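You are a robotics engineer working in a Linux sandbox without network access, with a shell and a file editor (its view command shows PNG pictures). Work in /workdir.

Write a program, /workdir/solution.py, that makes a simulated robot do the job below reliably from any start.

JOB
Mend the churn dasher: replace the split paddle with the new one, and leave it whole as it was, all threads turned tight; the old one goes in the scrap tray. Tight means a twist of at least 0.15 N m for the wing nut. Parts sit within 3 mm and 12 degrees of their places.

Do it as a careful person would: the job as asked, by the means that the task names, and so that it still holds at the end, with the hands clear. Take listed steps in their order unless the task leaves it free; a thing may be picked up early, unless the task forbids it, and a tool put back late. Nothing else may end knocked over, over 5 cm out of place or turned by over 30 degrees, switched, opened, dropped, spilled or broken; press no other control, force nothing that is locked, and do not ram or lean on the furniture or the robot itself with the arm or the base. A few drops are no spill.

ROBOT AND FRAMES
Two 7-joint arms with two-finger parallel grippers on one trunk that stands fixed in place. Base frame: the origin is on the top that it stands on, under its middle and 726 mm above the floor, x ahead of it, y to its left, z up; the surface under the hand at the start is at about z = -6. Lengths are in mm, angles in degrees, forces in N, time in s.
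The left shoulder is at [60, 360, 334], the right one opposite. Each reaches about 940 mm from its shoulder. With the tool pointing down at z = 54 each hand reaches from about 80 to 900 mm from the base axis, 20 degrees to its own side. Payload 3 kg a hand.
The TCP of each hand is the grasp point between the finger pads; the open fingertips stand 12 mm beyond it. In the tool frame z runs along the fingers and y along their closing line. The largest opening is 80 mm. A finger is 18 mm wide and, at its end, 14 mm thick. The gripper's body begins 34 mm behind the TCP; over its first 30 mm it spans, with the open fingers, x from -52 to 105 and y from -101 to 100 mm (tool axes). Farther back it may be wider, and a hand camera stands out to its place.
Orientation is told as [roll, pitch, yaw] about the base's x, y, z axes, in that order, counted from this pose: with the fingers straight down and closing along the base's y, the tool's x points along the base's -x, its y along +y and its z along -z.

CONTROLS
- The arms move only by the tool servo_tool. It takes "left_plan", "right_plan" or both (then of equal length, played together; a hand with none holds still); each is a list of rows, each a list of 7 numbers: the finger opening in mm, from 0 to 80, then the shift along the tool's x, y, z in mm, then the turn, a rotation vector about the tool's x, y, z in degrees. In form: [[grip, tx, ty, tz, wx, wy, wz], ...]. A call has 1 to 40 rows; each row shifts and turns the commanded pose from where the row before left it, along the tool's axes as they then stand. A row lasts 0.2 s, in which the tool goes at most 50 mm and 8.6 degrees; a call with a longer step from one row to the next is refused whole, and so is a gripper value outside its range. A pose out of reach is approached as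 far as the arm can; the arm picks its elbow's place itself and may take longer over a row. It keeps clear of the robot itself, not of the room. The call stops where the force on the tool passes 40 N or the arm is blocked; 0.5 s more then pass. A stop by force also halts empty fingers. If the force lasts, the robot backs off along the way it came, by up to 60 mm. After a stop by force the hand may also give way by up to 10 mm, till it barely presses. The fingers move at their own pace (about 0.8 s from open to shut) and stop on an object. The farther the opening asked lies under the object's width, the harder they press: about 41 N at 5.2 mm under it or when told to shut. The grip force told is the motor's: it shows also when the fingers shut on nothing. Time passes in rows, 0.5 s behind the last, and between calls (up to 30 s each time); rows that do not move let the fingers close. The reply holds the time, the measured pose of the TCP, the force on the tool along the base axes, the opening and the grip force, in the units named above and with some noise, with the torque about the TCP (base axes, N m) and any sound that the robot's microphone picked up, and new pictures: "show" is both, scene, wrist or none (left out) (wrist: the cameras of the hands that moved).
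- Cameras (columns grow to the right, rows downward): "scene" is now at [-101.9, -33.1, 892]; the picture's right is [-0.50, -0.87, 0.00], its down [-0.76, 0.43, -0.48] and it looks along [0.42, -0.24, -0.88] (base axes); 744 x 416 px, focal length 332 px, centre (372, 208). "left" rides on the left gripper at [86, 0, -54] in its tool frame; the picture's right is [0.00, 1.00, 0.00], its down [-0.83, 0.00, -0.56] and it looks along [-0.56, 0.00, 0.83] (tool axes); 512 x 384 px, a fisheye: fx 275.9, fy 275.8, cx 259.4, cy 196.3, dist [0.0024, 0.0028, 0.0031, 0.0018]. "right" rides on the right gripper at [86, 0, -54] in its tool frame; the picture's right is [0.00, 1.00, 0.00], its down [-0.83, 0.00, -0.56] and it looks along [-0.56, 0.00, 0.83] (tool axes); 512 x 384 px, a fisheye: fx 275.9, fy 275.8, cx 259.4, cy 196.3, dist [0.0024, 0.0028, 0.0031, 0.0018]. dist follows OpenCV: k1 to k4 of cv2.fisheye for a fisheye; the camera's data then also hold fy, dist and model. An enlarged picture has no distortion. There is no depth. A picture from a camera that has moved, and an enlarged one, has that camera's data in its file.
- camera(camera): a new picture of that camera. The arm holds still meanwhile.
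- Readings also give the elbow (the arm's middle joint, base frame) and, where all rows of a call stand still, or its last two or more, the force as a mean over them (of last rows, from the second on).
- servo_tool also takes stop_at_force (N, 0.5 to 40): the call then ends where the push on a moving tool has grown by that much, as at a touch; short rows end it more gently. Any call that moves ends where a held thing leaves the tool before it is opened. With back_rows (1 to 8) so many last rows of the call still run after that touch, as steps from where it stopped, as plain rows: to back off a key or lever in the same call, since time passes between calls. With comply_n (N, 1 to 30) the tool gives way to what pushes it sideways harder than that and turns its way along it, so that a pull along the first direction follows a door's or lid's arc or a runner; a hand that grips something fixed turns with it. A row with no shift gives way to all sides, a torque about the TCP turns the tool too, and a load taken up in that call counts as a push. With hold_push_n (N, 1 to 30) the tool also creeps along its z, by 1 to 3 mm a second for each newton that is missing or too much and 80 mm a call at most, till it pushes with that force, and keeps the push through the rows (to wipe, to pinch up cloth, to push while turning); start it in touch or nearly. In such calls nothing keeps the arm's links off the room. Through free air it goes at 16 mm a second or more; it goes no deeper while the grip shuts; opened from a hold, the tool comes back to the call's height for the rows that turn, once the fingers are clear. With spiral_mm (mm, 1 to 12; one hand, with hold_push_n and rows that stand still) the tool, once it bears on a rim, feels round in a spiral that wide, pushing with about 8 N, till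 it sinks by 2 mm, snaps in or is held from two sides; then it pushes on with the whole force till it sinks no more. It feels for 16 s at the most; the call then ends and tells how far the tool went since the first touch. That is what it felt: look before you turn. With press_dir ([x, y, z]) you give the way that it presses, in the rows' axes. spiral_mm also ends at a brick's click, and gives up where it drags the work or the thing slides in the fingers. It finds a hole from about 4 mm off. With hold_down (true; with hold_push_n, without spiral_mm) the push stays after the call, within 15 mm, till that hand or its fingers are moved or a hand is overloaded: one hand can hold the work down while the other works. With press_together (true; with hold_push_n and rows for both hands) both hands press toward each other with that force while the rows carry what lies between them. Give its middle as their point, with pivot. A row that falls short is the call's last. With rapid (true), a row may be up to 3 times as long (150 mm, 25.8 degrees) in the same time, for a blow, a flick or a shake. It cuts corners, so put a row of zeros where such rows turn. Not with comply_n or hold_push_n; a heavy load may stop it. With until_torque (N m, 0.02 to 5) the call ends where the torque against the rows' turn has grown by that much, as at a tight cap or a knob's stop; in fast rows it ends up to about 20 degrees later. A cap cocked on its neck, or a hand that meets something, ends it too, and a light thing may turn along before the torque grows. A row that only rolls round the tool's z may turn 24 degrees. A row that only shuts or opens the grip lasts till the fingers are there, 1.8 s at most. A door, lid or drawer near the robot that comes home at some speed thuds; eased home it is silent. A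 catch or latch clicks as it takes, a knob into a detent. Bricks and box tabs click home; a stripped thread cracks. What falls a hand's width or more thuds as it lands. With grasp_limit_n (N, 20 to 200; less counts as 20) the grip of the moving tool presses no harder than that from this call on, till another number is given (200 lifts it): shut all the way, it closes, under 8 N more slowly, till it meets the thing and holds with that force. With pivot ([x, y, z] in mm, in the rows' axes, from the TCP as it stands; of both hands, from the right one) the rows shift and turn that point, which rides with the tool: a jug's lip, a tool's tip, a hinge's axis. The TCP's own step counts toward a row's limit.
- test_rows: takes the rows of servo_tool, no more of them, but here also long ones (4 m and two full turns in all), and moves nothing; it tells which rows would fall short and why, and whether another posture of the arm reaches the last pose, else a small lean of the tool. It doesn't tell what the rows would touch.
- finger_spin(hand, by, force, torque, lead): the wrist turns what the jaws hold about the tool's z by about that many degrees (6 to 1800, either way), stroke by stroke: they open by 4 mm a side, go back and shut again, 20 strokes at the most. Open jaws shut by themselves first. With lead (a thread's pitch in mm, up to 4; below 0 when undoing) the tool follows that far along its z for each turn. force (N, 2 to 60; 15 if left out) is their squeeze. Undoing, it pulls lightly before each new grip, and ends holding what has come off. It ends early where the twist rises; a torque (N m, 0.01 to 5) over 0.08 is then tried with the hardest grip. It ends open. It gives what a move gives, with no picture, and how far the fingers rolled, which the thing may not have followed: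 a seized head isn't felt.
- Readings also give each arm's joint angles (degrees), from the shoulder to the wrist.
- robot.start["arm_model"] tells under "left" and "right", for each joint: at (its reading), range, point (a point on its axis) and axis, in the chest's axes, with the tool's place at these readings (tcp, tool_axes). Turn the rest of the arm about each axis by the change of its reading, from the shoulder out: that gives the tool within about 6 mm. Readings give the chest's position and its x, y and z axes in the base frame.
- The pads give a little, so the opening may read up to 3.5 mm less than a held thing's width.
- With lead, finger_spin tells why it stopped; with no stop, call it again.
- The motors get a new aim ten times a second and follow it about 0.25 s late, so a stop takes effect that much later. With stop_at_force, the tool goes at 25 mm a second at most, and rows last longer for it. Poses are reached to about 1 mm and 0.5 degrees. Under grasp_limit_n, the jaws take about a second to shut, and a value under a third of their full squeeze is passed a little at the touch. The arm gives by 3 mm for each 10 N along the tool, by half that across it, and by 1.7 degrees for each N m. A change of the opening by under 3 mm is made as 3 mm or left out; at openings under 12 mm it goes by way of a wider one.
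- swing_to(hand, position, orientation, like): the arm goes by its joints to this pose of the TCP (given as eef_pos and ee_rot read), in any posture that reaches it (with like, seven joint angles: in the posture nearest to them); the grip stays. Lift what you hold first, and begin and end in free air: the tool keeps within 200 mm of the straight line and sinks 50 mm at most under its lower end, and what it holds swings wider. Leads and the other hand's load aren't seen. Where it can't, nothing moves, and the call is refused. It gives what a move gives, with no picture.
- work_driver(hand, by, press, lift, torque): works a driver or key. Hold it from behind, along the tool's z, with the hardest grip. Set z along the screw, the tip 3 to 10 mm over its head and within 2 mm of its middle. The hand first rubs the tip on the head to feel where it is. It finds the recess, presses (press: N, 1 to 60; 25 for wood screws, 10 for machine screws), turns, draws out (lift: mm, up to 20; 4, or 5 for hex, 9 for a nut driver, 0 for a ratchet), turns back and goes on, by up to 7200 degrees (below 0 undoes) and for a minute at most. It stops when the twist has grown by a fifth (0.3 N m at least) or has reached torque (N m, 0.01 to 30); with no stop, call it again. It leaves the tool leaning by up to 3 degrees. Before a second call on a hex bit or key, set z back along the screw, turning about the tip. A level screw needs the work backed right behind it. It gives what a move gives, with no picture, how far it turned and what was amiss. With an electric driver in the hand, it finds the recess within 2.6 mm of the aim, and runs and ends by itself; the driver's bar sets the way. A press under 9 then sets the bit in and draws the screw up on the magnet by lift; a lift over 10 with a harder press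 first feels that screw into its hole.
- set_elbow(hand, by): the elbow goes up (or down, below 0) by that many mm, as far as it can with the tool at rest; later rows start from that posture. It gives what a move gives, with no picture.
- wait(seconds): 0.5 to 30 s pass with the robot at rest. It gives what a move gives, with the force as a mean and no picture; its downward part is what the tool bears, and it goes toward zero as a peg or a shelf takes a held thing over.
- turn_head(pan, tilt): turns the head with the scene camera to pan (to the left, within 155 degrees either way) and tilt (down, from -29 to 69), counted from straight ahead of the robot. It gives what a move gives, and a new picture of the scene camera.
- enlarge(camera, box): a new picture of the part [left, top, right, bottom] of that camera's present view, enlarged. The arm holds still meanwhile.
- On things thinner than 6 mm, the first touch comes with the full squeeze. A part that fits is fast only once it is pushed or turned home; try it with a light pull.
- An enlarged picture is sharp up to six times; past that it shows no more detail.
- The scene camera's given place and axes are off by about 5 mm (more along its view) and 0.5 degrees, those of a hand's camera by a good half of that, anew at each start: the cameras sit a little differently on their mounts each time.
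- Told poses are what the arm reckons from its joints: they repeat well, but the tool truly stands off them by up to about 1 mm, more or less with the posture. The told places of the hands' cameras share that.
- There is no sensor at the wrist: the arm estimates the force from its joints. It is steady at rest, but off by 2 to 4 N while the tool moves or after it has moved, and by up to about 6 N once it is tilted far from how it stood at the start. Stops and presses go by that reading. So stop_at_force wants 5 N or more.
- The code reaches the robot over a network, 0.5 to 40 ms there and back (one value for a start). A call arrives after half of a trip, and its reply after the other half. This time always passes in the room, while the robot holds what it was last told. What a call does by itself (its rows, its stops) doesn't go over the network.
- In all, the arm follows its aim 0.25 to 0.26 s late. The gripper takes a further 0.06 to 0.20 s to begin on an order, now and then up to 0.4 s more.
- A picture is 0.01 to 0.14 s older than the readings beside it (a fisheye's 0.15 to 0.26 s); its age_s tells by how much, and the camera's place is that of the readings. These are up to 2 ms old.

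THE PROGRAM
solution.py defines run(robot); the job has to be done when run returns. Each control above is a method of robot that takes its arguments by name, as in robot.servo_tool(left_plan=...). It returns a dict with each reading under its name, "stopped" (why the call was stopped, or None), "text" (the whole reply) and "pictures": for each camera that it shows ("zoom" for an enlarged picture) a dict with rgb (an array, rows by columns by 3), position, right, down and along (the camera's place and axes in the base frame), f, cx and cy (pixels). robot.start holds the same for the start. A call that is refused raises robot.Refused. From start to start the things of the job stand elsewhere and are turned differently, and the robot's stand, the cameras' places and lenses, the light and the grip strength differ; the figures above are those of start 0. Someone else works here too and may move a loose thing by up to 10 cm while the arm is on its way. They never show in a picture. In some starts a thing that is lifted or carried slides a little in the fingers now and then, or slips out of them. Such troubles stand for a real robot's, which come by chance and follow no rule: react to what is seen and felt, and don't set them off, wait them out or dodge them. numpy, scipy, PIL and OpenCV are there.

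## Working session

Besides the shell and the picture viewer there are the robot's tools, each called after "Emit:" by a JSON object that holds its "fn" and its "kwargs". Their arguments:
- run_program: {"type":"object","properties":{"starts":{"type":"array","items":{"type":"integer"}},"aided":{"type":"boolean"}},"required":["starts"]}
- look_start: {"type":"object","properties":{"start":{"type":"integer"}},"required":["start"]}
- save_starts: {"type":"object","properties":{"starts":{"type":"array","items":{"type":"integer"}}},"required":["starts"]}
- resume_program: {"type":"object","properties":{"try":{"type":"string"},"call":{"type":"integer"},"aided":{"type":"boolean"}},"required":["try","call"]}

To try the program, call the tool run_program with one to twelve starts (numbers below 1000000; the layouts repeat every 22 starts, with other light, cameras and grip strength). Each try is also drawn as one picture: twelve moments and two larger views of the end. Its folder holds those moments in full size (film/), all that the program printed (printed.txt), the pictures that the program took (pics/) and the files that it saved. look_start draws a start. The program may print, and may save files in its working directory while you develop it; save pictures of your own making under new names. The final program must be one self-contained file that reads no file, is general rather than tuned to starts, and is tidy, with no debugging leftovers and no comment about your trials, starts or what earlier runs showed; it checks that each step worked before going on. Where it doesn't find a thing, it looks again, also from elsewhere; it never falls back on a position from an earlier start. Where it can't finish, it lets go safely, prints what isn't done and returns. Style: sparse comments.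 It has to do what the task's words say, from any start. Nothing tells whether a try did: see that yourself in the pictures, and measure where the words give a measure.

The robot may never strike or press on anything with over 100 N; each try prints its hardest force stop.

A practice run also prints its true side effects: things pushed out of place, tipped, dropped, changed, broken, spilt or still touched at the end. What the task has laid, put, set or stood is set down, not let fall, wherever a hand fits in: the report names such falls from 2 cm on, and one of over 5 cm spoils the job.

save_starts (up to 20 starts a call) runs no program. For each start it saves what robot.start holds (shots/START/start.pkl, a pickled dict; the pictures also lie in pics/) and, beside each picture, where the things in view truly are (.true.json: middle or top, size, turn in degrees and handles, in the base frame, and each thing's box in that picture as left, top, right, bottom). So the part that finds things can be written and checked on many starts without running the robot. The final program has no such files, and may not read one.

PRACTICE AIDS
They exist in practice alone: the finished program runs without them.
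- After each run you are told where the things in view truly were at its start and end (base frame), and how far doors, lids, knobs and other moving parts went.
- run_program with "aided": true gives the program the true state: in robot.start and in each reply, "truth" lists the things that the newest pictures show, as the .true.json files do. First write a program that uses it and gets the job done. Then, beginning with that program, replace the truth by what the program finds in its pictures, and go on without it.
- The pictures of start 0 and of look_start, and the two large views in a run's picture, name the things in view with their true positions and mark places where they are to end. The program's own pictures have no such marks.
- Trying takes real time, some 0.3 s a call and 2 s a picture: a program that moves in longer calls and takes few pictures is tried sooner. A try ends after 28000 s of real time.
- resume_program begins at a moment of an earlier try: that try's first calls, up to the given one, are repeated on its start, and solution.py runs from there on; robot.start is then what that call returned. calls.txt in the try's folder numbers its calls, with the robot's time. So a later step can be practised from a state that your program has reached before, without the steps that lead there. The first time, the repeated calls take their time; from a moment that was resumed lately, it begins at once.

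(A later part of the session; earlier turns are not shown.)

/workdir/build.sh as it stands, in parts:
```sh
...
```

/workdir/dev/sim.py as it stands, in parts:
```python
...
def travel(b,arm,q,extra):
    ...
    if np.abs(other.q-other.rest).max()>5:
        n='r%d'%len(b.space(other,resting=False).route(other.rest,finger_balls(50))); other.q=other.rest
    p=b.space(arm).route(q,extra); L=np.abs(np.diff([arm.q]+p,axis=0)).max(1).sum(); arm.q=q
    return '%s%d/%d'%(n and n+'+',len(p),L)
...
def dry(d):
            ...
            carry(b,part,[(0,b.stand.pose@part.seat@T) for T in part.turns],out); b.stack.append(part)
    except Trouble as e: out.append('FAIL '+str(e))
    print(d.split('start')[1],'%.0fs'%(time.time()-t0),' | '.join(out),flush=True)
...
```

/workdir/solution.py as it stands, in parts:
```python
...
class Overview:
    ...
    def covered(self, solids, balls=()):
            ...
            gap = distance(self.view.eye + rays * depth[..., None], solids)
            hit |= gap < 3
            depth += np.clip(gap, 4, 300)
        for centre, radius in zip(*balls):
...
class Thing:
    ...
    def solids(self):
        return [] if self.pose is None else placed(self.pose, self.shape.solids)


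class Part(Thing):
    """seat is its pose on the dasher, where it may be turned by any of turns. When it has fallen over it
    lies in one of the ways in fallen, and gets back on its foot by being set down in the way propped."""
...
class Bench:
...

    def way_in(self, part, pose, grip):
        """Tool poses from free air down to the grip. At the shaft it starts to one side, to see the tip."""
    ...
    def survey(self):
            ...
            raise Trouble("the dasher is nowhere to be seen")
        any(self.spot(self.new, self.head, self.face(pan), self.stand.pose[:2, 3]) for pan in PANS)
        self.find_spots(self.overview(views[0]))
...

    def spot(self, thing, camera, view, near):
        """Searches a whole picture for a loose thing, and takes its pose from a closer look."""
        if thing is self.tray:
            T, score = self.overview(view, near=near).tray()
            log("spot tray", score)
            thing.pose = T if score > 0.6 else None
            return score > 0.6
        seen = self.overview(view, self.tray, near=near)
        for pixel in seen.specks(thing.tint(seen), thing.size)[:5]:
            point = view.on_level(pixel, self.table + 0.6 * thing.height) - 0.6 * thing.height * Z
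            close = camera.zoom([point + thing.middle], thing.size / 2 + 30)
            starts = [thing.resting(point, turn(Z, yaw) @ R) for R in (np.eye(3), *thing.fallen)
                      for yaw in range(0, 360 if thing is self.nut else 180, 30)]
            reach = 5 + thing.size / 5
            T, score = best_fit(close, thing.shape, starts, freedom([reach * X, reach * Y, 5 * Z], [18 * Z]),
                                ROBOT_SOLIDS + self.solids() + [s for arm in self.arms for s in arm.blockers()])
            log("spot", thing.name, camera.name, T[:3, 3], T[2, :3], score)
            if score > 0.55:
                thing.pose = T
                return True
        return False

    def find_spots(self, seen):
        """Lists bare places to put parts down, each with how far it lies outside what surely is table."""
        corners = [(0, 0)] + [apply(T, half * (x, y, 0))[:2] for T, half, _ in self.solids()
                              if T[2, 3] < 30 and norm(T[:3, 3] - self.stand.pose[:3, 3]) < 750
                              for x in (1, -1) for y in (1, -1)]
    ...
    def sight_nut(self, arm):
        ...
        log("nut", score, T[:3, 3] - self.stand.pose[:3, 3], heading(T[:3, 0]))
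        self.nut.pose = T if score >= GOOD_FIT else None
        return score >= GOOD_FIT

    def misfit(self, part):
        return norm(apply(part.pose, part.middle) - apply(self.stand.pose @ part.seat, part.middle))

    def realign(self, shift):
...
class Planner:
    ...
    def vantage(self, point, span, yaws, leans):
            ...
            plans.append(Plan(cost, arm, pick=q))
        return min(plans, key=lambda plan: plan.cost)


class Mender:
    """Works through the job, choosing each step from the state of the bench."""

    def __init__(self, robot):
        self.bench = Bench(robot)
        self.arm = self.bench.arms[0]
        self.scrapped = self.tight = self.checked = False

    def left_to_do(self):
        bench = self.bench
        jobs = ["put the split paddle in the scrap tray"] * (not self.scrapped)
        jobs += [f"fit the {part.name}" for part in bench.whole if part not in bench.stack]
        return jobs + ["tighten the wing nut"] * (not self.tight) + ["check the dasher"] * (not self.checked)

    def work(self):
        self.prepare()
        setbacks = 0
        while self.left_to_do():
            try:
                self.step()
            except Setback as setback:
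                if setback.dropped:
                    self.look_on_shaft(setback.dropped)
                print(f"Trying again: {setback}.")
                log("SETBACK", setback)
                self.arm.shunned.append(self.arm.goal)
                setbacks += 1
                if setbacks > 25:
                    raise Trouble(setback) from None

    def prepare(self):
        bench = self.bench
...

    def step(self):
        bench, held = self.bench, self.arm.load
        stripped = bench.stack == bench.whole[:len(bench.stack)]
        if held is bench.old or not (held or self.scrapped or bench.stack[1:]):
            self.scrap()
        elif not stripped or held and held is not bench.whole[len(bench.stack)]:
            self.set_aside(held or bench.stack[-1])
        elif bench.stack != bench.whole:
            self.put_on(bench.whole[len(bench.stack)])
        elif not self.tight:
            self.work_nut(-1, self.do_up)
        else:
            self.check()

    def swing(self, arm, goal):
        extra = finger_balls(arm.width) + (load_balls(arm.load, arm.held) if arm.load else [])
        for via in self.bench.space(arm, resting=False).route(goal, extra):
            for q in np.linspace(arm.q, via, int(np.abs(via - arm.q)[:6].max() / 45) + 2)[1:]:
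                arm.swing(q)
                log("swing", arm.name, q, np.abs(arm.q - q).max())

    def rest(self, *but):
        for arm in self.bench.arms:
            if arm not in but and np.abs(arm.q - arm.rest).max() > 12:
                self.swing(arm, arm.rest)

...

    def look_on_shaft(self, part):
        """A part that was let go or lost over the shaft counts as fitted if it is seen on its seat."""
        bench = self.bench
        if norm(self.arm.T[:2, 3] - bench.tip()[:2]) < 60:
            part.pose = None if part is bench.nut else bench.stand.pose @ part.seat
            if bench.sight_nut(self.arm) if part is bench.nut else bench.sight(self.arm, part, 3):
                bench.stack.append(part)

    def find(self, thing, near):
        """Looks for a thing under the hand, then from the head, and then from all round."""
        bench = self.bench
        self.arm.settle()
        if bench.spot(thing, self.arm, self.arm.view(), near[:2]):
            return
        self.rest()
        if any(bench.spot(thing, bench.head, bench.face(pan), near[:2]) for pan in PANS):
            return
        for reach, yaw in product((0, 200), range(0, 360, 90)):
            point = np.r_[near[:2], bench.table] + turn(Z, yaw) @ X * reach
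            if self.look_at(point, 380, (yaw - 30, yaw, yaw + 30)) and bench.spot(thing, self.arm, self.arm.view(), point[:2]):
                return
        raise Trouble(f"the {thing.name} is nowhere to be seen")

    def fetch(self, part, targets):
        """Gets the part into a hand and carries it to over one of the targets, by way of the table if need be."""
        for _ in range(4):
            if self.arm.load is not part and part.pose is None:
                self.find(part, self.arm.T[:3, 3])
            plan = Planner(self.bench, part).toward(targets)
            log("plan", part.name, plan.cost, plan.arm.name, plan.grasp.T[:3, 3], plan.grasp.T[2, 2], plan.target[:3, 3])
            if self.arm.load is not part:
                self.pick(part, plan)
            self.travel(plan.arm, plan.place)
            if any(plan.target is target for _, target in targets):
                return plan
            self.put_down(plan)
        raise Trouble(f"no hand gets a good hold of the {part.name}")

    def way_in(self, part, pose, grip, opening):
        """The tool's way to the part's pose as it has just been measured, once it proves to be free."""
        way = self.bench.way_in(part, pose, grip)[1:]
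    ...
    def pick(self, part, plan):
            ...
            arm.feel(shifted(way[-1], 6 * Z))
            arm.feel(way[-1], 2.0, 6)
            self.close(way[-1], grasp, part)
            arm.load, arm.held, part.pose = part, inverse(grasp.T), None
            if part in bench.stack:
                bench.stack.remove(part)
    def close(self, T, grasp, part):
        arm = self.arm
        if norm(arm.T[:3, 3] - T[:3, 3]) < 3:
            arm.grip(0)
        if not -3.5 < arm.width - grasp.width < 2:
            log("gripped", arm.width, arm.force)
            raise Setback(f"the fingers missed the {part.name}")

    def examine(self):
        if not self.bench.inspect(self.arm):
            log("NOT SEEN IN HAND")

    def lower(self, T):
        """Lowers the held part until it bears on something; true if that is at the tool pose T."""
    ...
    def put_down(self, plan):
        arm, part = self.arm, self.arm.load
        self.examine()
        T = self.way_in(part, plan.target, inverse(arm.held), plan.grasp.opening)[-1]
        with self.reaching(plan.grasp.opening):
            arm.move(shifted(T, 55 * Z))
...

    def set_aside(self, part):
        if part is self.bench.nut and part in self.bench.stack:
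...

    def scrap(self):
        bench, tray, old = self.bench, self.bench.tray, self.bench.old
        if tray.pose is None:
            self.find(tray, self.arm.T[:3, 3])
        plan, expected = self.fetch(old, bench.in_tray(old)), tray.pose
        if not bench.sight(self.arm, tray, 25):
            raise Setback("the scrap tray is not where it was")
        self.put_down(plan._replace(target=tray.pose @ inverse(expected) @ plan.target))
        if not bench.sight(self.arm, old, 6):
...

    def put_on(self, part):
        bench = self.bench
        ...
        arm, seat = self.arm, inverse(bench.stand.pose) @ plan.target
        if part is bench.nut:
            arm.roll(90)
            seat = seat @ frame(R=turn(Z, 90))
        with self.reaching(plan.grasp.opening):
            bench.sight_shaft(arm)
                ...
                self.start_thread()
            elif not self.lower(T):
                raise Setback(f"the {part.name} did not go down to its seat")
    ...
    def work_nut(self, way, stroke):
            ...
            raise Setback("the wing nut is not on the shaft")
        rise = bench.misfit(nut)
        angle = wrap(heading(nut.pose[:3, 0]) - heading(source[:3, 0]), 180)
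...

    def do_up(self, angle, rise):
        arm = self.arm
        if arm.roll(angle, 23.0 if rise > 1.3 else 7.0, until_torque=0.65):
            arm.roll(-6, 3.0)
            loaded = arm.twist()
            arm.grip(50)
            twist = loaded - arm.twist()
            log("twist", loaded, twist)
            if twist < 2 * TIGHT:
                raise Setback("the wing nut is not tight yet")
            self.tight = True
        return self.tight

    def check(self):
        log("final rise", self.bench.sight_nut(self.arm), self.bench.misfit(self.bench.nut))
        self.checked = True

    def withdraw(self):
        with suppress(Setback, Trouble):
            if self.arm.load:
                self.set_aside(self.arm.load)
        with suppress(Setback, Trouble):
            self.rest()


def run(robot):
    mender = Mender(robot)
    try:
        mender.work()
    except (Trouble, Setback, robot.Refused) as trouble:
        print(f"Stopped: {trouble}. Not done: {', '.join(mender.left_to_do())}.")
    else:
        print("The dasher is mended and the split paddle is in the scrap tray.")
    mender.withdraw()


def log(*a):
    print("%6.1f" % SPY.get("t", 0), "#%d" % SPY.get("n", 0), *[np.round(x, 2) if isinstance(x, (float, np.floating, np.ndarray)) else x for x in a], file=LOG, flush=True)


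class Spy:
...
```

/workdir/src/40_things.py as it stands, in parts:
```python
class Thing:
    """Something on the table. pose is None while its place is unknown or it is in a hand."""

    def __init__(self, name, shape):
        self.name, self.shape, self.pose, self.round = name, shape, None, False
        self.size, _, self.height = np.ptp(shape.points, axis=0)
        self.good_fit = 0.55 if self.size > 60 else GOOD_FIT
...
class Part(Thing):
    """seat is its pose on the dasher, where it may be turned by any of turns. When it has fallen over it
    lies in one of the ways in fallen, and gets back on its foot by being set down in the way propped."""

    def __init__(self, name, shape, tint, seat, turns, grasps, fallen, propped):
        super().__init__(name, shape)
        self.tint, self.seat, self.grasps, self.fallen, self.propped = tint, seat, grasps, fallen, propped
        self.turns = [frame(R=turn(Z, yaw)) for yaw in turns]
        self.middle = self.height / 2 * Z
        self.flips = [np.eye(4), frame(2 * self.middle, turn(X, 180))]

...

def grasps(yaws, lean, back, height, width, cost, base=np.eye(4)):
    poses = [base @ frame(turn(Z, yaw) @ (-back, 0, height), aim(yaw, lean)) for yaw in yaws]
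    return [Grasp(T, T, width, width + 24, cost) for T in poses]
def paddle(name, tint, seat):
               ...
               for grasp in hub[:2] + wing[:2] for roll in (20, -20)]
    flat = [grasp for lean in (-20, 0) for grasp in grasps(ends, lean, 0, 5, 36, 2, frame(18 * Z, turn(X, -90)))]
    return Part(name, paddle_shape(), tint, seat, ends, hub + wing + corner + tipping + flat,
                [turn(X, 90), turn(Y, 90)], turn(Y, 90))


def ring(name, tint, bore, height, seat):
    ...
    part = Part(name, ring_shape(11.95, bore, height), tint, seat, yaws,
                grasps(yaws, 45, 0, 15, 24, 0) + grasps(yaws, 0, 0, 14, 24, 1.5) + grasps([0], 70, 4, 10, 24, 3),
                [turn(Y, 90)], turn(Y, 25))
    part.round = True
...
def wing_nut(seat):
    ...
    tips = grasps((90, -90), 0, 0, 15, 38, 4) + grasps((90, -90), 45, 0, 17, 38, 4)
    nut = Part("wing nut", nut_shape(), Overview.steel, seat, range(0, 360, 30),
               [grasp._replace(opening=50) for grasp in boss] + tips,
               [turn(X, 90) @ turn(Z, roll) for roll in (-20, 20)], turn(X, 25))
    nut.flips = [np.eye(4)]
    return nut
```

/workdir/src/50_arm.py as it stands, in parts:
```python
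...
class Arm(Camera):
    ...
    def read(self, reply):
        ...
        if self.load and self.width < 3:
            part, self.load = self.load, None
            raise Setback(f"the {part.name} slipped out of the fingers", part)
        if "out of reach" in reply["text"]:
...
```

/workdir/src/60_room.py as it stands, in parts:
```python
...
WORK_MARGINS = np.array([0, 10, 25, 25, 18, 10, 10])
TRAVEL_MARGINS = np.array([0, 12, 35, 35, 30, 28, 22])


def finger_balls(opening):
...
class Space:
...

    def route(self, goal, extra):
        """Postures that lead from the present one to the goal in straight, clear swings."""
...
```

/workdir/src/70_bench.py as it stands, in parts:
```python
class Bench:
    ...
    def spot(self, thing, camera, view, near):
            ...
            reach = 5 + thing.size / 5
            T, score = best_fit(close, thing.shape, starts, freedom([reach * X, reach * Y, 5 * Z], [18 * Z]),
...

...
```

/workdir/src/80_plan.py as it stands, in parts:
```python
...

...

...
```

```bash
cd /workdir; cp -r src src_bak_031; cat dev/ed.py; python3 - <<'E'
import sys; sys.path.insert(0,'dev')
from ed import *
s=open('src/60_room.py').read()
s=s[:s.index('    def route(self, goal, extra):')].rstrip()+'''


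class Route:
    """A way between two postures in straight, clear swings. Near its ends it may be as tight as they are."""

    def __init__(self, space, start, goal, extra):
        self.space, self.kin, self.ends, self.extra = space, space.kin, np.array([start, goal]), extra
        at_ends, links = space.clearance(self.ends, extra)
        self.least, self.margins = np.minimum(at_ends * 0.6, at_ends - 1), TRAVEL_MARGINS[links]

    def free_share(self, a, b):
        q = np.linspace(a, b, int(np.abs(b - a).max() / 1.5) + 2)
        away = np.abs(q[:, None] - self.ends).max(2, keepdims=True)
        needed = np.minimum(self.margins, (self.least + np.maximum(away - 8, 0)).min(1))
        free = len(q)
        for stride in (7, 1):
            some = slice(0, free + 1, stride)
            blocked = (self.space.clearance(q[some], self.extra)[0] < needed[some]).any(1)
            if blocked.any():
                free = blocked.argmax() * stride
        return free / len(q)

    def clear(self, a, b):
        return self.free_share(a, b) == 1

    def plain(self):
        """The straight swing, or one between the lifted ends, if that is clear."""
        if self.clear(*self.ends):
            return list(self.ends)
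        tools = self.kin.frames(self.ends)[-1]
        for top in tools[:, 2, 3].max() + np.array([0, 50, 120, 220]):
            vias = [self.kin.follow(q, shifted(T, (top - T[2, 3]) * Z))[0][0] for q, T in zip(self.ends, tools)]
            path = [self.ends[0], *vias, self.ends[1]]
            if self.kin.slack(np.array(vias)).min() > 6 and all(map(self.clear, path, path[1:])):
                return path

    def explore(self):
        """Grows a tree of swings from each end until the two meet."""
        def grow(tree, toward):
            branch = min(tree, key=lambda branch: np.abs(branch[-1] - toward) @ SWEEP)
            share = self.free_share(branch[-1], toward)
            step = (toward - branch[-1]) * (1 if share == 1 else 0.7 * share)
            if share == 1 or np.abs(step).max() > 6:
                tree.append(branch + [branch[-1] + step])
            return share == 1

        rng = np.random.default_rng(len(self.space.arm.shunned))
        trees = [[[q]] for q in self.ends]
        for attempt in range(900):
            one, other = trees[attempt % 2], trees[1 - attempt % 2]
            q = rng.normal(one[rng.integers(len(one))][-1], min(20 + attempt / 5, 50))
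            q = np.clip(q, self.kin.low + 8, self.kin.high - 8)
            if self.kin.frames(q)[-1][0, 2, 3] > 200:
                grow(one, q)
                if grow(other, one[-1][-1]):
                    return trees[0][-1] + trees[1][-1][-2::-1]
            self.margins = self.margins * 0.9993
        raise Setback(f"the {self.space.arm.name} arm finds no clear way")

    def postures(self):
        path = self.plain() or self.explore()
        for _ in range(4):
            points = [a + share * (b - a) for a, b in zip(path, path[1:]) for share in (0, 0.4, 0.7)] + path[-1:]
            here, path = len(points) - 1, points[-1:]
            while here:
                here = next((i for i in range(here) if self.clear(points[here], points[i])), here - 1)
                path.append(points[here])
        return path[1:]
'''
s=s.replace('''TRAVEL_MARGINS = np.array([0, 12, 35, 35, 30, 28, 22])
''','''TRAVEL_MARGINS = np.array([0, 12, 35, 35, 30, 28, 22])
SWEEP = np.array([3, 3, 3, 2, 2, 1, 1])  # how much room a turn of each joint takes
''')
open('src/60_room.py','w').write(s)

sub('40_things',
('''    """Something on the table. pose is None while its place is unknown or it is in a hand."""

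    def __init__(self, name, shape):
        self.name, self.shape, self.pose, self.round = name, shape, None, False
''','''    """Something on the table. pose is None while it is in a hand, or lost since it was at the point last."""

    def __init__(self, name, shape):
        self.name, self.shape, self.pose, self.last, self.round = name, shape, None, 350 * X, False
'''),
('''    """seat is its pose on the dasher, where it may be turned by any of turns. When it has fallen over it
    lies in one of the ways in fallen, and gets back on its foot by being set down in the way propped."""

    def __init__(self, name, shape, tint, seat, turns, grasps, fallen, propped):
        super().__init__(name, shape)
        self.tint, self.seat, self.grasps, self.fallen, self.propped = tint, seat, grasps, fallen, propped
''','''    """seat is its pose on the dasher, where it may be turned by any of turns; fallen are the ways it can lie."""

    def __init__(self, name, shape, tint, seat, turns, grasps, fallen):
        super().__init__(name, shape)
        self.tint, self.seat, self.grasps, self.fallen = tint, seat, grasps, fallen
'''),
('''def grasps(yaws, lean, back, height, width, cost, base=np.eye(4)):
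    poses = [base @ frame(''','''def grasps(yaws, lean, back, height, width, cost):
    poses = [frame('''),
('''    flat = [grasp for lean in (-20, 0) for grasp in grasps(ends, lean, 0, 5, 36, 2, frame(18 * Z, turn(X, -90)))]
    return Part(name, paddle_shape(), tint, seat, ends, hub + wing + corner + tipping + flat,
                [turn(X, 90), turn(Y, 90)], turn(Y, 90))
''','''    shoulder = grasps((90, -90), 60, 18, 28, 20, 5)
    return Part(name, paddle_shape(), tint, seat, ends, hub + wing + corner + tipping + shoulder,
                [turn(X, 90), turn(Y, 90)])
'''),
('''grasps([0], 70, 4, 10, 24, 3),
                [turn(Y, 90)], turn(Y, 25))''','''grasps([0], 65, 5, 10, 24, 3),
                [turn(Y, 90)])'''),
('''    nut = Part("wing nut", nut_shape(), Overview.steel, seat, range(0, 360, 30),
               [grasp._replace(opening=50) for grasp in boss] + tips,
               [turn(X, 90) @ turn(Z, roll) for roll in (-20, 20)], turn(X, 25))
    nut.flips = [np.eye(4)]
''','''    nut = Part("wing nut", nut_shape(), Overview.steel, seat, range(0, 360, 30),
               [grasp._replace(opening=50) for grasp in boss] + tips,
               [turn(X, 90) @ turn(Z, roll) for roll in (-20, 0, 20)] + [turn(X, 135)])
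    nut.flips = [np.eye(4)]
    for R in nut.fallen:
        lying = nut.resting(0 * Z, R)
        T = inverse(lying) @ frame(apply(lying, 14 * Z) * (1, 1, 0) + 14.5 * Z, aim(heading(R[:, 2]), -20))
        nut.grasps.append(Grasp(T, T, 38, 56, 4))
'''),
("self.flips = [np.eye(4), frame(2 * self.middle, turn(X, 180))]","self.flips = [np.eye(4), frame(2 * self.middle, turn(Y, 180))]"))

sub('80_plan',
('''            if bound + cost < best.cost and useful(target):
                best = pick._replace(cost=bound + cost, target=target, place=q)
''','''            if bound + cost < best.cost and useful(target):
                cost += 2 * (not Route(self.spaces[pick.arm], pick.pick, q, finger_balls(30)).plain())
                best = min(best, pick._replace(cost=bound + cost, target=target, place=q), key=lambda plan: plan.cost)
'''),
("np.abs(postures - q) @ (3, 3, 3, 2, 2, 1, 1) / 600","np.abs(postures - q) @ SWEEP / 500"),
('''            plan = relay or plan
''','''            plan = relay or plan or self.propping()
'''),
('''    def at_nut(self):''','''    def propping(self):
        """A way to set a fallen part down tipped toward its foot, as far as the hand can lean."""
        for pick in self.picks():
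            if pick.grasp.T[2, 2] > -0.45:
                return self.direct(self.bench.parking(self.part, aim(0, 45) @ pick.grasp.T[:3, :3].T))

    def at_nut(self):'''),
('''        for arm, yaw, lean in product(self.bench.arms, yaws, leans):''','''        for arm, yaw, lean in product([arm for arm in self.bench.arms if arm.load] or self.bench.arms, yaws, leans):'''))
sub('70_bench',
("freedom([reach * X, reach * Y, 5 * Z], [18 * Z]),\n","freedom([reach * X, reach * Y], [18 * Z]),\n"),
("        thing.pose = T if score > thing.good_fit else None\n","        thing.last, thing.pose = thing.pose[:3, 3], T if score > thing.good_fit else None\n"))
sub('50_arm',('''            part, self.load = self.load, None
''','''            part, self.load.last, self.load = self.load, self.T[:3, 3], None
'''))
E
sed -i "s/len(b.space(other,resting=False).route(other.rest,finger_balls(50)))/len(Route(b.space(other,resting=False),other.q,other.rest,finger_balls(50)).postures())/; s/p=b.space(arm).route(q,extra)/p=Route(b.space(arm),arm.q,q,extra).postures()/; s/except Trouble as e/except (Trouble,Setback) as e/" dev/sim.py; nproc; cd dev; for n in $(seq 22 42); do echo $n; done | OMP_NUM_THREADS=1 xargs -P 4 -n1 python3 sim.py 2>&1 | cut -c1-330
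```

```text
def sub(p,*pairs):
    p='/workdir/src/'+p+'.py'; s=open(p).read()
    for a,b in pairs:
        assert s.count(a)==1,(p,a,s.count(a))
        s=s.replace(a,b)
    open(p,'w').write(s)
def between(p,a,b,new):
    p='/workdir/src/'+p+'.py'; s=open(p).read(); i=s.index(a); j=s.index(b,i) if b else len(s)
    open(p,'w').write(s[:i]+new+s[j:])
2
25 23s [82, 24] | wing  l0 6 (1/91 2/33) | brass l45 5 (1/58 2/42) | upper l0 7 (2/74 1/44) | space l45 8 (1/80 1/27) | split l25 6 (1/35 1/170) | new p l25 7 (1/140 1/30) | space l45 4 (1/34 1/26) | upper l40 4 (2/48 2/56) | brass l45 4 (2/71 2/42) | wing  l0 3 (1/60 2/34)
23 24s [24, 24] | wing  r0 6 (2/61 2/65) | brass r45 7 (1/75 1/65) | upper r0 8 (2/129 1/72) | space r45 8 (1/160 2/60) | split r40 13 (1/140 2/131) | new p r0 12 (2/130 2/215) | space r45 5 (1/180 2/51) | upper r0 5 (2/155 1/72) | brass r0 4 (2/53 2/50) | wing  r0 3 (2/59 2/65)
24 26s [83, 24] | wing  l0 6 (1/95 2/31) | brass l45 7 (2/81 2/46) | upper l0 9 (2/81 1/63) | space l45 8 (1/90 1/66) | split r60 12 (r3+1/81 2/160) | new p l25 7 (r1+3/102 3/75) | space l45 5 (2/74 2/71) | upper l0 5 (1/95 1/64) | brass l45 5 (2/80 2/45) | wing  l0 4 (2/81 2/40)
Traceback (most recent call last):
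  File "/workdir/dev/sim.py", line 41, in <module>
    for n in sys.argv[1:]: dry(sorted(glob.glob(f'../runs/*_start{n}/survey.pkl'))[-1][:-11])
                           ~~~^^^^^^^^^^^^^^^^^^^^^^^^^^^^^^^^^^^^^^^^^^^^^^^^^^^^^^^^^^^^^^^
  File "/workdir/dev/sim.py", line 32, in dry
    t0=time.time(); b=world(d); out=[str([int(a.rest[0]) for a in b.arms])]
                      ~~~~~^^^
  File "/workdir/dev/sim.py", line 13, in world
    off=np.r_[D['truth']['split paddle']['centre'][:2],0]-b.stand.pose[:3,3]
                                                          ~~~~~~~~~~~~^^^^^^
TypeError: 'NoneType' object is not subscriptable
22 31s [24, 24] | wing  l0 7 (1/93 2/114) | brass l45 9 (2/78 2/73) | upper l40 8 (2/53 1/58) | space l45 11 (1/78 2/129) | split l25 9 (2/128 2/195) | new p l25 5 (1/150 2/57) | space r45 7 (r1+2/85 2/97) | upper r40 5 (2/57 2/53) | brass r45 4 (1/39 1/38) | wing  r0 9 (2/176 2/105)
30 0s [-16, 24] | FAIL no hand can turn the wing nut
26 23s [24, 68] | wing  l0 11 (r1+1/116 2/47) | brass l45 7 (2/48 1/22) | upper l40 7 (2/35 2/34) | space l45 9 (2/31 1/83) | split l25 8 (3/83 3/112) | new p l25 6 (1/23 2/50) | space l45 5 (2/50 2/48) | upper l40 4 (2/29 1/31) | brass l45 3 (2/38 1/23) | wing  l0 7 (1/64 1/90)
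27 27s [24, 24] | wing  r0 5 (1/83 2/50) | brass r45 5 (2/100 2/39) | upper r40 5 (2/49 1/29) | space r45 6 (1/18 2/50) | split r25 7 (2/43 1/111) | new p l60 11 (r2+1/56 2/39) | space l45 4 (1/45 1/38) | upper l40 4 (1/33 2/38) | brass l45 4 (1/48 1/38) | wing  r0 5 (r1+1/81 2/21)
31 23s [24, 24] | wing  r0 5 (1/54 2/30) | brass r45 5 (2/145 2/22) | upper r40 5 (2/52 2/74) | space r45 6 (2/49 1/39) | split r25 8 (1/210 2/263) | new p r25 5 (2/32 2/215) | space r45 4 (1/210 1/30) | upper r40 3 (2/40 2/74) | brass r45 3 (2/49 2/23) | wing  r0 3 (2/140 2/30)
29 33s [24, 24] | wing  r0 6 (1/68 2/55) | brass r45 8 (2/105 1/207) | upper l45 8 (r1+1/96 2/42) | space l45 8 (2/41 2/42) | split l45 11 (3/206 2/43) | split l0 7 (1/45 3/245) | new p r0 10 (r1+1/124 2/54) | space r45 5 (1/220 2/40) | upper l45 6 (r1+2/70 2/42) | brass l45 5 (1/44 1/43) | wing  r0 6 (r1+1/79 2/57)
33 16s [24, 24] | wing  r0 5 (1/82 2/24) | brass r45 5 (2/80 2/34) | upper r40 5 (2/35 1/34) | space r45 6 (1/31 2/40) | split r25 6 (2/55 2/60) | FAIL no hand can bring the new paddle to its place
32 23s [24, 66] | wing  l0 9 (r1+1/110 2/48) | brass l45 7 (2/60 1/83) | upper l45 8 (1/34 1/48) | space l45 7 (1/51 1/49) | split l45 7 (1/52 3/94) | new p l25 6 (1/35 2/55) | space l45 4 (1/54 1/36) | upper l40 3 (1/40 2/31) | brass l45 4 (1/30 2/28) | wing  l0 6 (2/61 2/47)
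34 22s [24, 24] | wing  r0 5 (1/68 2/35) | brass r45 6 (2/135 1/41) | upper r25 5 (1/33 2/41) | space r45 6 (2/47 1/29) | split r45 9 (1/53 2/139) | new p r0 8 (3/175 2/31) | space r45 5 (2/240 1/23) | upper r25 4 (2/34 2/40) | brass r45 4 (1/27 1/41) | wing  r0 3 (2/115 2/26)
35 25s [24, 24] | wing  r0 6 (1/87 2/38) | brass r45 5 (2/81 1/35) | upper r40 7 (1/69 2/25) | space r45 8 (2/50 1/49) | split r25 8 (1/62 1/107) | new p r40 6 (1/68 2/58) | space r45 4 (1/38 1/35) | upper r40 4 (2/49 2/28) | brass r45 4 (1/67 1/42) | wing  r0 5 (2/81 2/84)
37 20s [81, 24] | wing  l0 6 (1/96 2/48) | brass l45 6 (2/96 2/40) | upper l0 6 (2/75 1/31) | space l45 6 (1/95 1/43) | split l25 6 (1/40 1/190) | new p l45 4 (2/160 2/33) | space l45 3 (1/35 1/20) | upper l0 4 (1/85 1/36) | brass l45 3 (2/73 2/43) | wing  l0 4 (2/90 2/30)
36 27s [24, 66] | wing  l0 10 (r1+1/110 2/47) | brass l45 9 (2/59 1/64) | upper l40 8 (1/45 2/31) | space l45 7 (2/68 1/23) | split l40 9 (2/30 2/67) | new p r0 14 (r2+1/77 2/85) | new p r25 7 (2/162 1/115) | space l45 6 (r2+1/91 2/40) | upper l40 4 (2/43 2/33) | brass l45 6 (1/26 2/33) | wing  l0 6 (2/53 1/51)
38 29s [24, 24] | wing  r0 5 (1/78 2/28) | brass r45 6 (2/85 2/42) | upper r0 9 (2/120 3/106) | space r45 7 (1/45 2/37) | split r25 9 (2/74 3/142) | new p l40 6 (r2+1/77 2/35) | space l45 5 (1/55 1/55) | upper r0 7 (r1+3/96 2/30) | brass r45 4 (2/100 2/62) | wing  r0 4 (2/74 2/33)
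39 21s [82, 24] | wing  l0 6 (1/92 2/45) | brass l45 5 (2/100 2/37) | upper l0 7 (2/90 1/34) | space l45 6 (1/90 1/37) | split l25 6 (1/35 2/205) | new p l25 4 (1/185 3/31) | space l45 3 (1/40 1/20) | upper l0 4 (1/85 1/53) | brass l45 4 (2/90 2/37) | wing  l0 4 (2/100 2/27)
40 20s [83, 24] | wing  l0 6 (1/95 1/39) | brass l45 5 (1/55 2/27) | upper l0 6 (2/90 2/25) | space l45 7 (2/100 1/53) | split l25 8 (1/46 2/185) | new p l25 5 (1/51 1/195) | space l45 4 (2/47 1/53) | upper l0 4 (2/100 2/25) | brass l45 4 (2/90 2/34) | wing  l0 4 (1/50 1/39)
41 22s [24, 24] | wing  r0 5 (1/72 2/30) | brass r45 14 (1/105 4/260) | upper r40 7 (3/212 2/52) | space r45 6 (2/45 1/38) | split r25 9 (2/81 3/146) | new p l25 8 (r2+1/75 2/40) | space l45 4 (1/53 1/39) | upper l40 5 (2/63 2/58) | brass l45 7 (2/46 2/37) | wing  r0 5 (r1+1/100 2/30)
42 13s [24, 24] | wing  r0 5 (1/73 2/29) | brass r0 7 (2/34 3/101) | upper r25 7 (2/60 2/40) | space r45 8 (1/58 2/75) | split r25 6 (1/215 1/250) | new p r40 5 (1/92 2/73) | space r45 5 (2/78 2/51) | upper r25 4 (1/52 2/52) | brass r0 5 (2/225 2/30) | wing  r0 4 (2/145 2/34)
```

```bash
cd /workdir; ls runs/031_start7/pics/*.png | tail -16 | xargs -n1 basename | tr '\n' ' '; python3 mont.py v/a.png 4 0.8 $(ls runs/031_start7/pics/*.png | tail -9 | sed -n '1,2p;8,9p')
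```

```text
320_zoom.png 322_zoom.png 334_zoom.png 342_zoom.png 345_zoom.png 353_zoom.png 355_zoom.png 367_zoom.png 369_right.png 371_zoom.png 373_zoom.png 375_zoom.png 377_zoom.png 379_zoom.png 382_scene.png 383_zoom.png 
```

View /workdir/v/a.png

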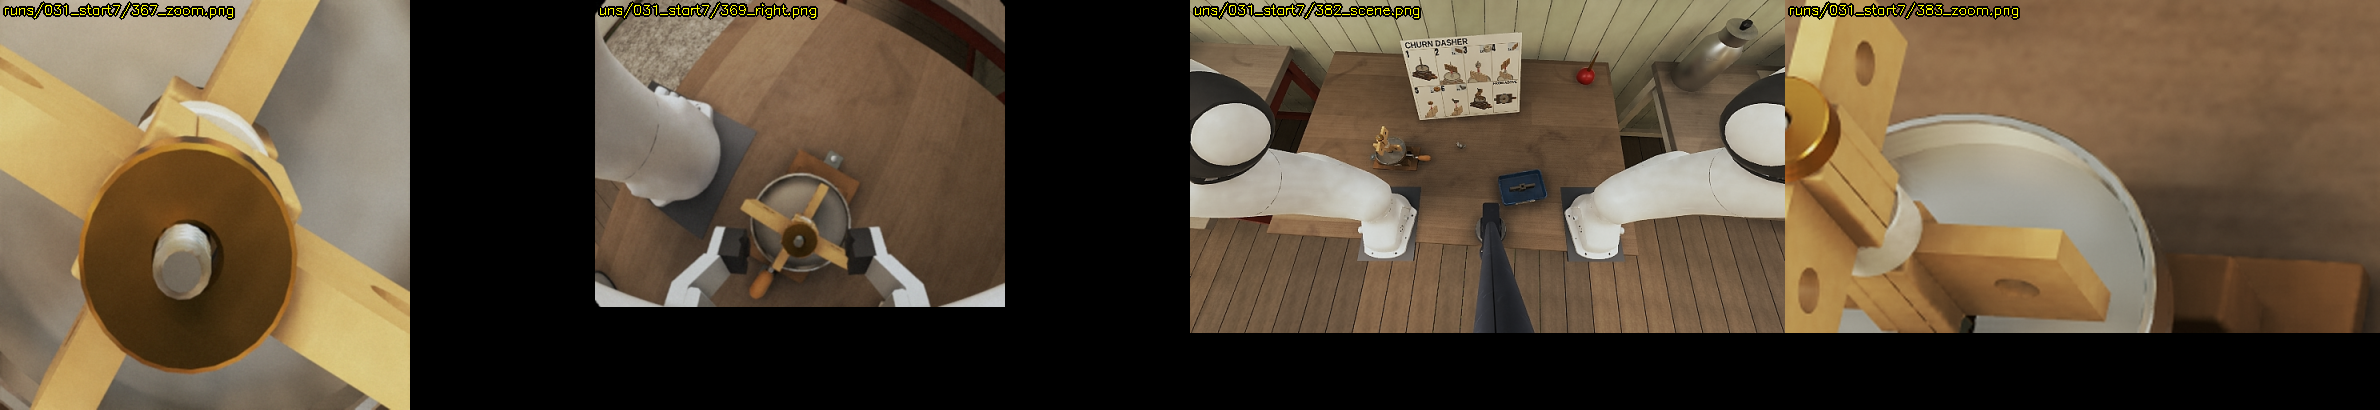

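```bash
cd /workdir; python3 - <<'E'
import sys; sys.path.insert(0,'dev')
from ed import *
sub('35_spot',("hit |= gap < 3\n","hit |= gap < 2 + depth / 100\n"))
sub('40_things',('''        return [] if self.pose is None else placed(self.pose, self.shape.solids)
''','''        return [] if self.pose is None else placed(self.pose, self.shape.solids)

    def lose(self, T):
        self.pose, self.last = None, T[:3, 3]
'''))
sub('50_arm',('''            part, self.load.last, self.load = self.load, self.T[:3, 3], None
''','''            part, self.load = self.load, None
            part.lose(self.T)
'''))
between('70_bench','    def spot(self, thing','    def find_spots','''    def spot(self, thing, camera, view, near):
        """Searches a whole picture for a loose thing, and takes its pose from a closer look."""
        if thing is self.tray:
            T, score = self.overview(view, thing, near=near[:2]).tray()
            log("spot tray", score, T is not None and T[:3, 3])
            thing.pose = T if score > 0.6 else None
            return score > 0.6
        seen, thing.pose, best = self.overview(view, self.tray, thing, near=near[:2]), None, thing.good_fit
        blockers = ROBOT_SOLIDS + self.solids() + [solid for arm in self.arms for solid in arm.blockers()]
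        for pixel in seen.specks(thing.tint(seen), thing.size)[:5]:
            point = view.on_level(pixel, self.table + 0.5 * thing.height) * (1, 1, 0) + self.table * Z
            point[2] += 4 * self.over_tray(point)
            close = camera.zoom([point + thing.middle], thing.size / 2 + 30)
            starts = [thing.resting(point, turn(Z, yaw) @ R) for R in (np.eye(3), *thing.fallen)
                      for yaw in range(0, 360 if thing is self.nut else 180, 30)]
            reach = 5 + thing.size / 5
            T, score = best_fit(close, thing.shape, starts, freedom([reach * X, reach * Y], [18 * Z]), blockers)
            score *= min(1, 1.3 * len(thing.shape.seen(close, T, blockers)[0]) / (len(thing.shape.seen(close, T)[0]) + 1))
            log("spot", thing.name, camera.name, T[:3, 3], T[2, :3], score)
            if score > best:
                thing.pose, best = T, score
            if best > 0.6:
                break
        return thing.pose is not None

''')
sub('70_bench',
("self.face(pan), self.stand.pose[:2, 3]) for pan in PANS)","self.face(pan), self.stand.pose[:3, 3]) for pan in PANS)"),
('''    def way_in(self, part, pose, grip):''','''    def over_tray(self, point):
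        return self.tray.pose is not None and (abs(apply(inverse(self.tray.pose), point)[:2]) < (76, 51)).all()

    def way_in(self, part, pose, grip):'''),
('''        thing.last, thing.pose = thing.pose[:3, 3], T if score > thing.good_fit else None
        return thing.pose is not None
''','''        thing.lose(thing.pose)
        if score > thing.good_fit:
            thing.pose = T
        return thing.pose is not None
'''),
('''        self.nut.pose = T if score >= GOOD_FIT else None
        return score >= GOOD_FIT

    def misfit(self, part):
        return norm(apply(part.pose, part.middle) - apply(self.stand.pose @ part.seat, part.middle))
''','''        self.nut.lose(T)
        if score >= GOOD_FIT:
            self.nut.pose = T
        return score >= GOOD_FIT

    def rise(self, part):
        """How far a part on the shaft stands above its seat."""
        return (part.pose - self.stand.pose @ part.seat)[2, 3]
'''))
between('90_job','class Mender','    def prepare','''class Mender:
    """Works through the job, choosing each step from the state of the bench."""

    def __init__(self, robot):
        self.bench = Bench(robot)
        self.arm, self.fumbles = self.bench.arms[0], 0
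        self.tight = self.checked = False

    def left_to_do(self):
        bench = self.bench
        jobs = ["put the split paddle in the scrap tray"] * (not bench.scrapped())
        jobs += [f"fit the {part.name}" for part in bench.whole if part not in bench.stack]
        return jobs + ["tighten the wing nut"] * (not self.tight) + ["check the dasher"] * (not self.checked)

    def work(self):
        self.prepare()
        setbacks = 0
        while self.left_to_do():
            try:
                self.step()
            except Setback as setback:
                print(f"Trying again: {setback}.")
                log("SETBACK", setback)
                if setback.dropped:
                    self.look_on_shaft(setback.dropped)
                self.arm.shunned.append(self.arm.goal)
                self.fumbles, setbacks = self.fumbles + 1, setbacks + 1
                if setbacks > 25:
                    raise Trouble(setback) from None

''')
sub('70_bench',('''    def way_in(self, part, pose, grip):''','''    def scrapped(self):
        return self.old.pose is not None and self.over_tray(apply(self.old.pose, self.old.middle))

    def way_in(self, part, pose, grip):'''))
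between('90_job','    def step(self)','    def rest(self','''    def step(self):
        bench, held = self.bench, self.arm.load
        lost = [thing for thing in bench.things if thing.pose is None and thing is not held]
        stripped = bench.stack == bench.whole[:len(bench.stack)]
        if lost:
            self.find(lost[0])
        elif held is bench.old or not (held or bench.scrapped() or bench.stack[1:] and not stripped):
            self.scrap()
        elif not stripped or held and (held is not bench.whole[len(bench.stack)] or self.fumbles > 1):
            self.set_aside(held or bench.stack[-1])
        elif bench.stack != bench.whole:
            self.put_on(bench.whole[len(bench.stack)])
        elif not self.tight:
            self.work_nut(-1, self.do_up)
        else:
            self.check()

    def swing(self, arm, goal):
        extra = finger_balls(arm.width) + (load_balls(arm.load, arm.held) if arm.load else [])
        for via in Route(self.bench.space(arm, resting=False), arm.q, goal, extra).postures():
            for q in np.linspace(arm.q, via, int(np.abs(via - arm.q)[:6].max() / 45) + 2)[1:]:
                arm.swing(q)
                log("swing", arm.name, q, np.abs(arm.q - q).max())

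''')
between('90_job','    def look_on_shaft','    def way_in','''    def look_on_shaft(self, part):
        """A part that was let go or lost over the shaft counts as fitted if it is seen on its seat."""
        bench = self.bench
        if norm(self.arm.T[:2, 3] - bench.tip()[:2]) < 60:
            part.pose = None if part is bench.nut else bench.stand.pose @ part.seat
            if bench.sight_nut(self.arm) if part is bench.nut else bench.sight(self.arm, part, 3):
                bench.stack.append(part)

    def leads(self, thing):
        """Where to search: where the thing was last, where the head camera sees it, and then all round."""
        bench, last = self.bench, thing.last * (1, 1, 0)
        yield last
        for pan in PANS:
            self.rest()
            if bench.spot(thing, bench.head, bench.face(pan), last):
                yield thing.pose[:3, 3]
        for reach, yaw in product((120, 350), range(0, 360, 60)):
            yield last + turn(Z, yaw) @ X * reach

    def find(self, thing):
        def under_hand(near):
            self.arm.settle()
            return self.bench.spot(thing, self.arm, self.arm.view(), near)

        if not under_hand(thing.last) and not any(
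                self.look_at(point, 300, range(0, 360, 30), (15, 30)) and under_hand(point) for point in self.leads(thing)):
            raise Trouble(f"the {thing.name} is nowhere to be seen")

    def fetch(self, part, targets):
        """Gets the part into a hand and carries it to over one of the targets, by way of the table if need be."""
        for _ in range(6):
            if self.arm.load is not part and part.pose is None:
                self.find(part)
            plan = Planner(self.bench, part).toward(targets)
            log("plan", part.name, plan.cost, plan.arm.name, plan.grasp.T[:3, 3], plan.grasp.T[2, 2], plan.target[:3, 3])
            if self.arm.load is not part:
                self.pick(part, plan)
            self.travel(plan.arm, plan.place)
            if any(plan.target is target for _, target in targets):
                return plan
            self.put_down(plan)
        raise Trouble(f"no hand gets a good hold of the {part.name}")

''')
sub('90_job',
('''            arm.feel(way[-1], 2.0, 6)
            self.close(way[-1], grasp, part)
            arm.load, arm.held, part.pose = part, inverse(grasp.T), None
''','''            arm.feel(shifted(way[-1], -2.5 * Z * (part.pose[2, 2] < 0.5)), 1.5, 6)
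            self.close(way[-1], grasp, part)
            arm.load, arm.held, part.pose, self.fumbles = part, inverse(grasp.T), None, 0
'''),
("        if norm(arm.T[:3, 3] - T[:3, 3]) < 3:\n            arm.grip(0)\n","        if norm(arm.T[:3, 3] - T[:3, 3] + Z) < 3.5:\n            arm.grip(0)\n        log('gripped', arm.width, arm.T[:3, 3] - T[:3, 3])\n"),
('''            log("gripped", arm.width, arm.force)\n''',''),
('''    def examine(self):
        if not self.bench.inspect(self.arm):
            log("NOT SEEN IN HAND")

''','''    def unspun(self, target):
        """The target, turned about the upright to how the held part points now."""
        spin = rotvec((self.arm.T @ self.arm.held)[:3, :3] @ target[:3, :3].T)[2]
        return frame(target[:3, 3], turn(Z, spin) @ target[:3, :3])

'''))
between('90_job','    def lower(self','    def set_aside','''    def lower(self, T, leeway):
        """Lowers the held part until it bears on something; true if that is within leeway of the tool pose T."""
        arm = self.arm
        for _ in range(3):
            if arm.T[2, 3] > T[2, 3] + leeway + 5 and arm.feel(shifted(T, (leeway + 2) * Z)):
                log("bumped", arm.T[:3, 3] - T[:3, 3], arm.force)
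                continue
            touched = arm.feel(shifted(T, -(leeway + 4) * Z), 1.2, 6)
            log("lowered", touched, arm.T[:3, 3] - T[:3, 3], arm.force)
            if arm.T[2, 3] < T[2, 3] + 1.5:
                return touched
        return arm.T[2, 3] < T[2, 3] + leeway

    def put_down(self, plan):
        bench, arm, part = self.bench, self.arm, self.arm.load
        leeway = 4 if bench.inspect(arm) else 12
        T = self.way_in(part, self.unspun(plan.target), inverse(arm.held), plan.grasp.opening)[-1]
        with self.reaching(plan.grasp.opening):
            arm.move(shifted(T, 55 * Z))
            if not self.lower(T, leeway + 3 * self.fumbles):
                bench.spots = bench.spots[norm(bench.spots[:, :2] - T[:2, 3]) > 50]
                if part is bench.old:
                    bench.tray.lose(bench.tray.pose)
                raise Setback(f"the {part.name} found no footing")
            arm.load, part.pose = None, arm.T @ arm.held
        if abs(part.pose[2, :3]).max() < 0.98:
            part.lose(part.pose)
        else:
            bench.sight(arm, part, 4)

''')
between('90_job','    def scrap(self','    def put_on','''    def scrap(self):
        bench, tray = self.bench, self.bench.tray
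        plan, expected = self.fetch(bench.old, bench.in_tray(bench.old)), tray.pose
        if not bench.sight(self.arm, tray, 25):
            raise Setback("the scrap tray is not where it was")
        self.put_down(plan._replace(target=tray.pose @ inverse(expected) @ plan.target))

''')
sub('90_job',
('''        if part is bench.nut:
            arm.roll(90)
            seat = seat @ frame(R=turn(Z, 90))
''','''        if part is bench.nut:
            arm.roll(90)
'''),
('''            self.examine()
            T = self.way_in(part, bench.stand.pose @ seat, inverse(arm.held), plan.grasp.opening)[-1]
''','''            if not bench.inspect(arm):
                raise Setback(f"the {part.name} has shifted in the fingers")
            target = bench.stand.pose @ seat if len(part.turns) == 2 else self.unspun(bench.stand.pose @ seat)
            T = self.way_in(part, target, inverse(arm.held), plan.grasp.opening)[-1]
'''),
("elif not self.lower(T):","elif not self.lower(T, 3):"),
("rise = bench.misfit(nut)","rise = np.clip(bench.rise(nut), 0, 7)"))
between('90_job','    def do_up','def run(robot)','''    def do_up(self, angle, rise):
        arm = self.arm
        if not arm.roll(angle, 23.0 if rise > 1.3 else 7.0, until_torque=0.6):
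            return False
        for _ in range(6):
            arm.roll(-5, 3.0)
            loaded = arm.twist()
            arm.grip(30)
            twist = loaded - arm.twist()
            log("twist", loaded, twist)
            if twist > 1.8 * TIGHT:
                self.tight = True
                return True
            arm.grip(0)
        raise Setback("the wing nut is not tight yet")

    def check(self):
        """A nut that has bound above its seat is taken off again."""
        bench, nut = self.bench, self.bench.nut
        for yaws in ((), range(0, 180, 30), range(180, 360, 30)):
            self.look_at(bench.tip(), 180, yaws)
            if bench.sight_nut(self.arm) and bench.rise(nut) < 2.5:
                log("final rise", bench.rise(nut))
                self.checked = True
                return
        self.tight, nut.pose = False, bench.stand.pose @ nut.seat
        self.set_aside(nut)
        raise Setback("the wing nut did not go down to its seat")

    def withdraw(self):
        """Sets down whatever is still held, and takes the hands clear."""
        arm = self.arm
        for _ in range(3):
            with suppress(Setback, Trouble):
                if arm.load:
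                    self.set_aside(arm.load)
        with suppress(Setback, Trouble):
            if arm.load:
                with self.reaching(arm.width + 20):
                    arm.feel(shifted(arm.T, (self.bench.table - arm.T[2, 3]) * Z))
                    arm.load = None
        with suppress(Setback, Trouble):
            self.rest()


''')
sub('80_plan',("        return min(plans, key=lambda plan: plan.cost)\n","        return min(plans, key=lambda plan: plan.cost, default=Plan(np.inf))\n"))
E
cat > dev/e20.py <<'E'


_put_down, DROPS = Mender.put_down, {}


def put_down(self, plan):
    part, arm = self.arm.load, self.arm
    if DROPS.get(part.name, 0) < 1 and part is not self.bench.old:
        DROPS[part.name] = DROPS.get(part.name, 0) + 1
        rng = np.random.default_rng(int(abs(arm.T[0, 3]) * 10))
        w = rng.normal(0, 1, 3) * (1, 1, 0)
        arm.go(frame(arm.T[:3, 3] + 35 * Z, turn(unit(w), 22) @ arm.T[:3, :3]))
        arm.load = None
        arm.grip(60)
        part.lose(arm.T)
        raise Setback("DROP " + part.name, part)
    return _put_down(self, plan)


Mender.put_down = put_down
E
sh build.sh dev/e20.py; python3 -c "import ast;ast.parse(open('solution.py').read())"; python3 -m pyflakes solution.py 2>/dev/null | head
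```

```text
(no output)
```

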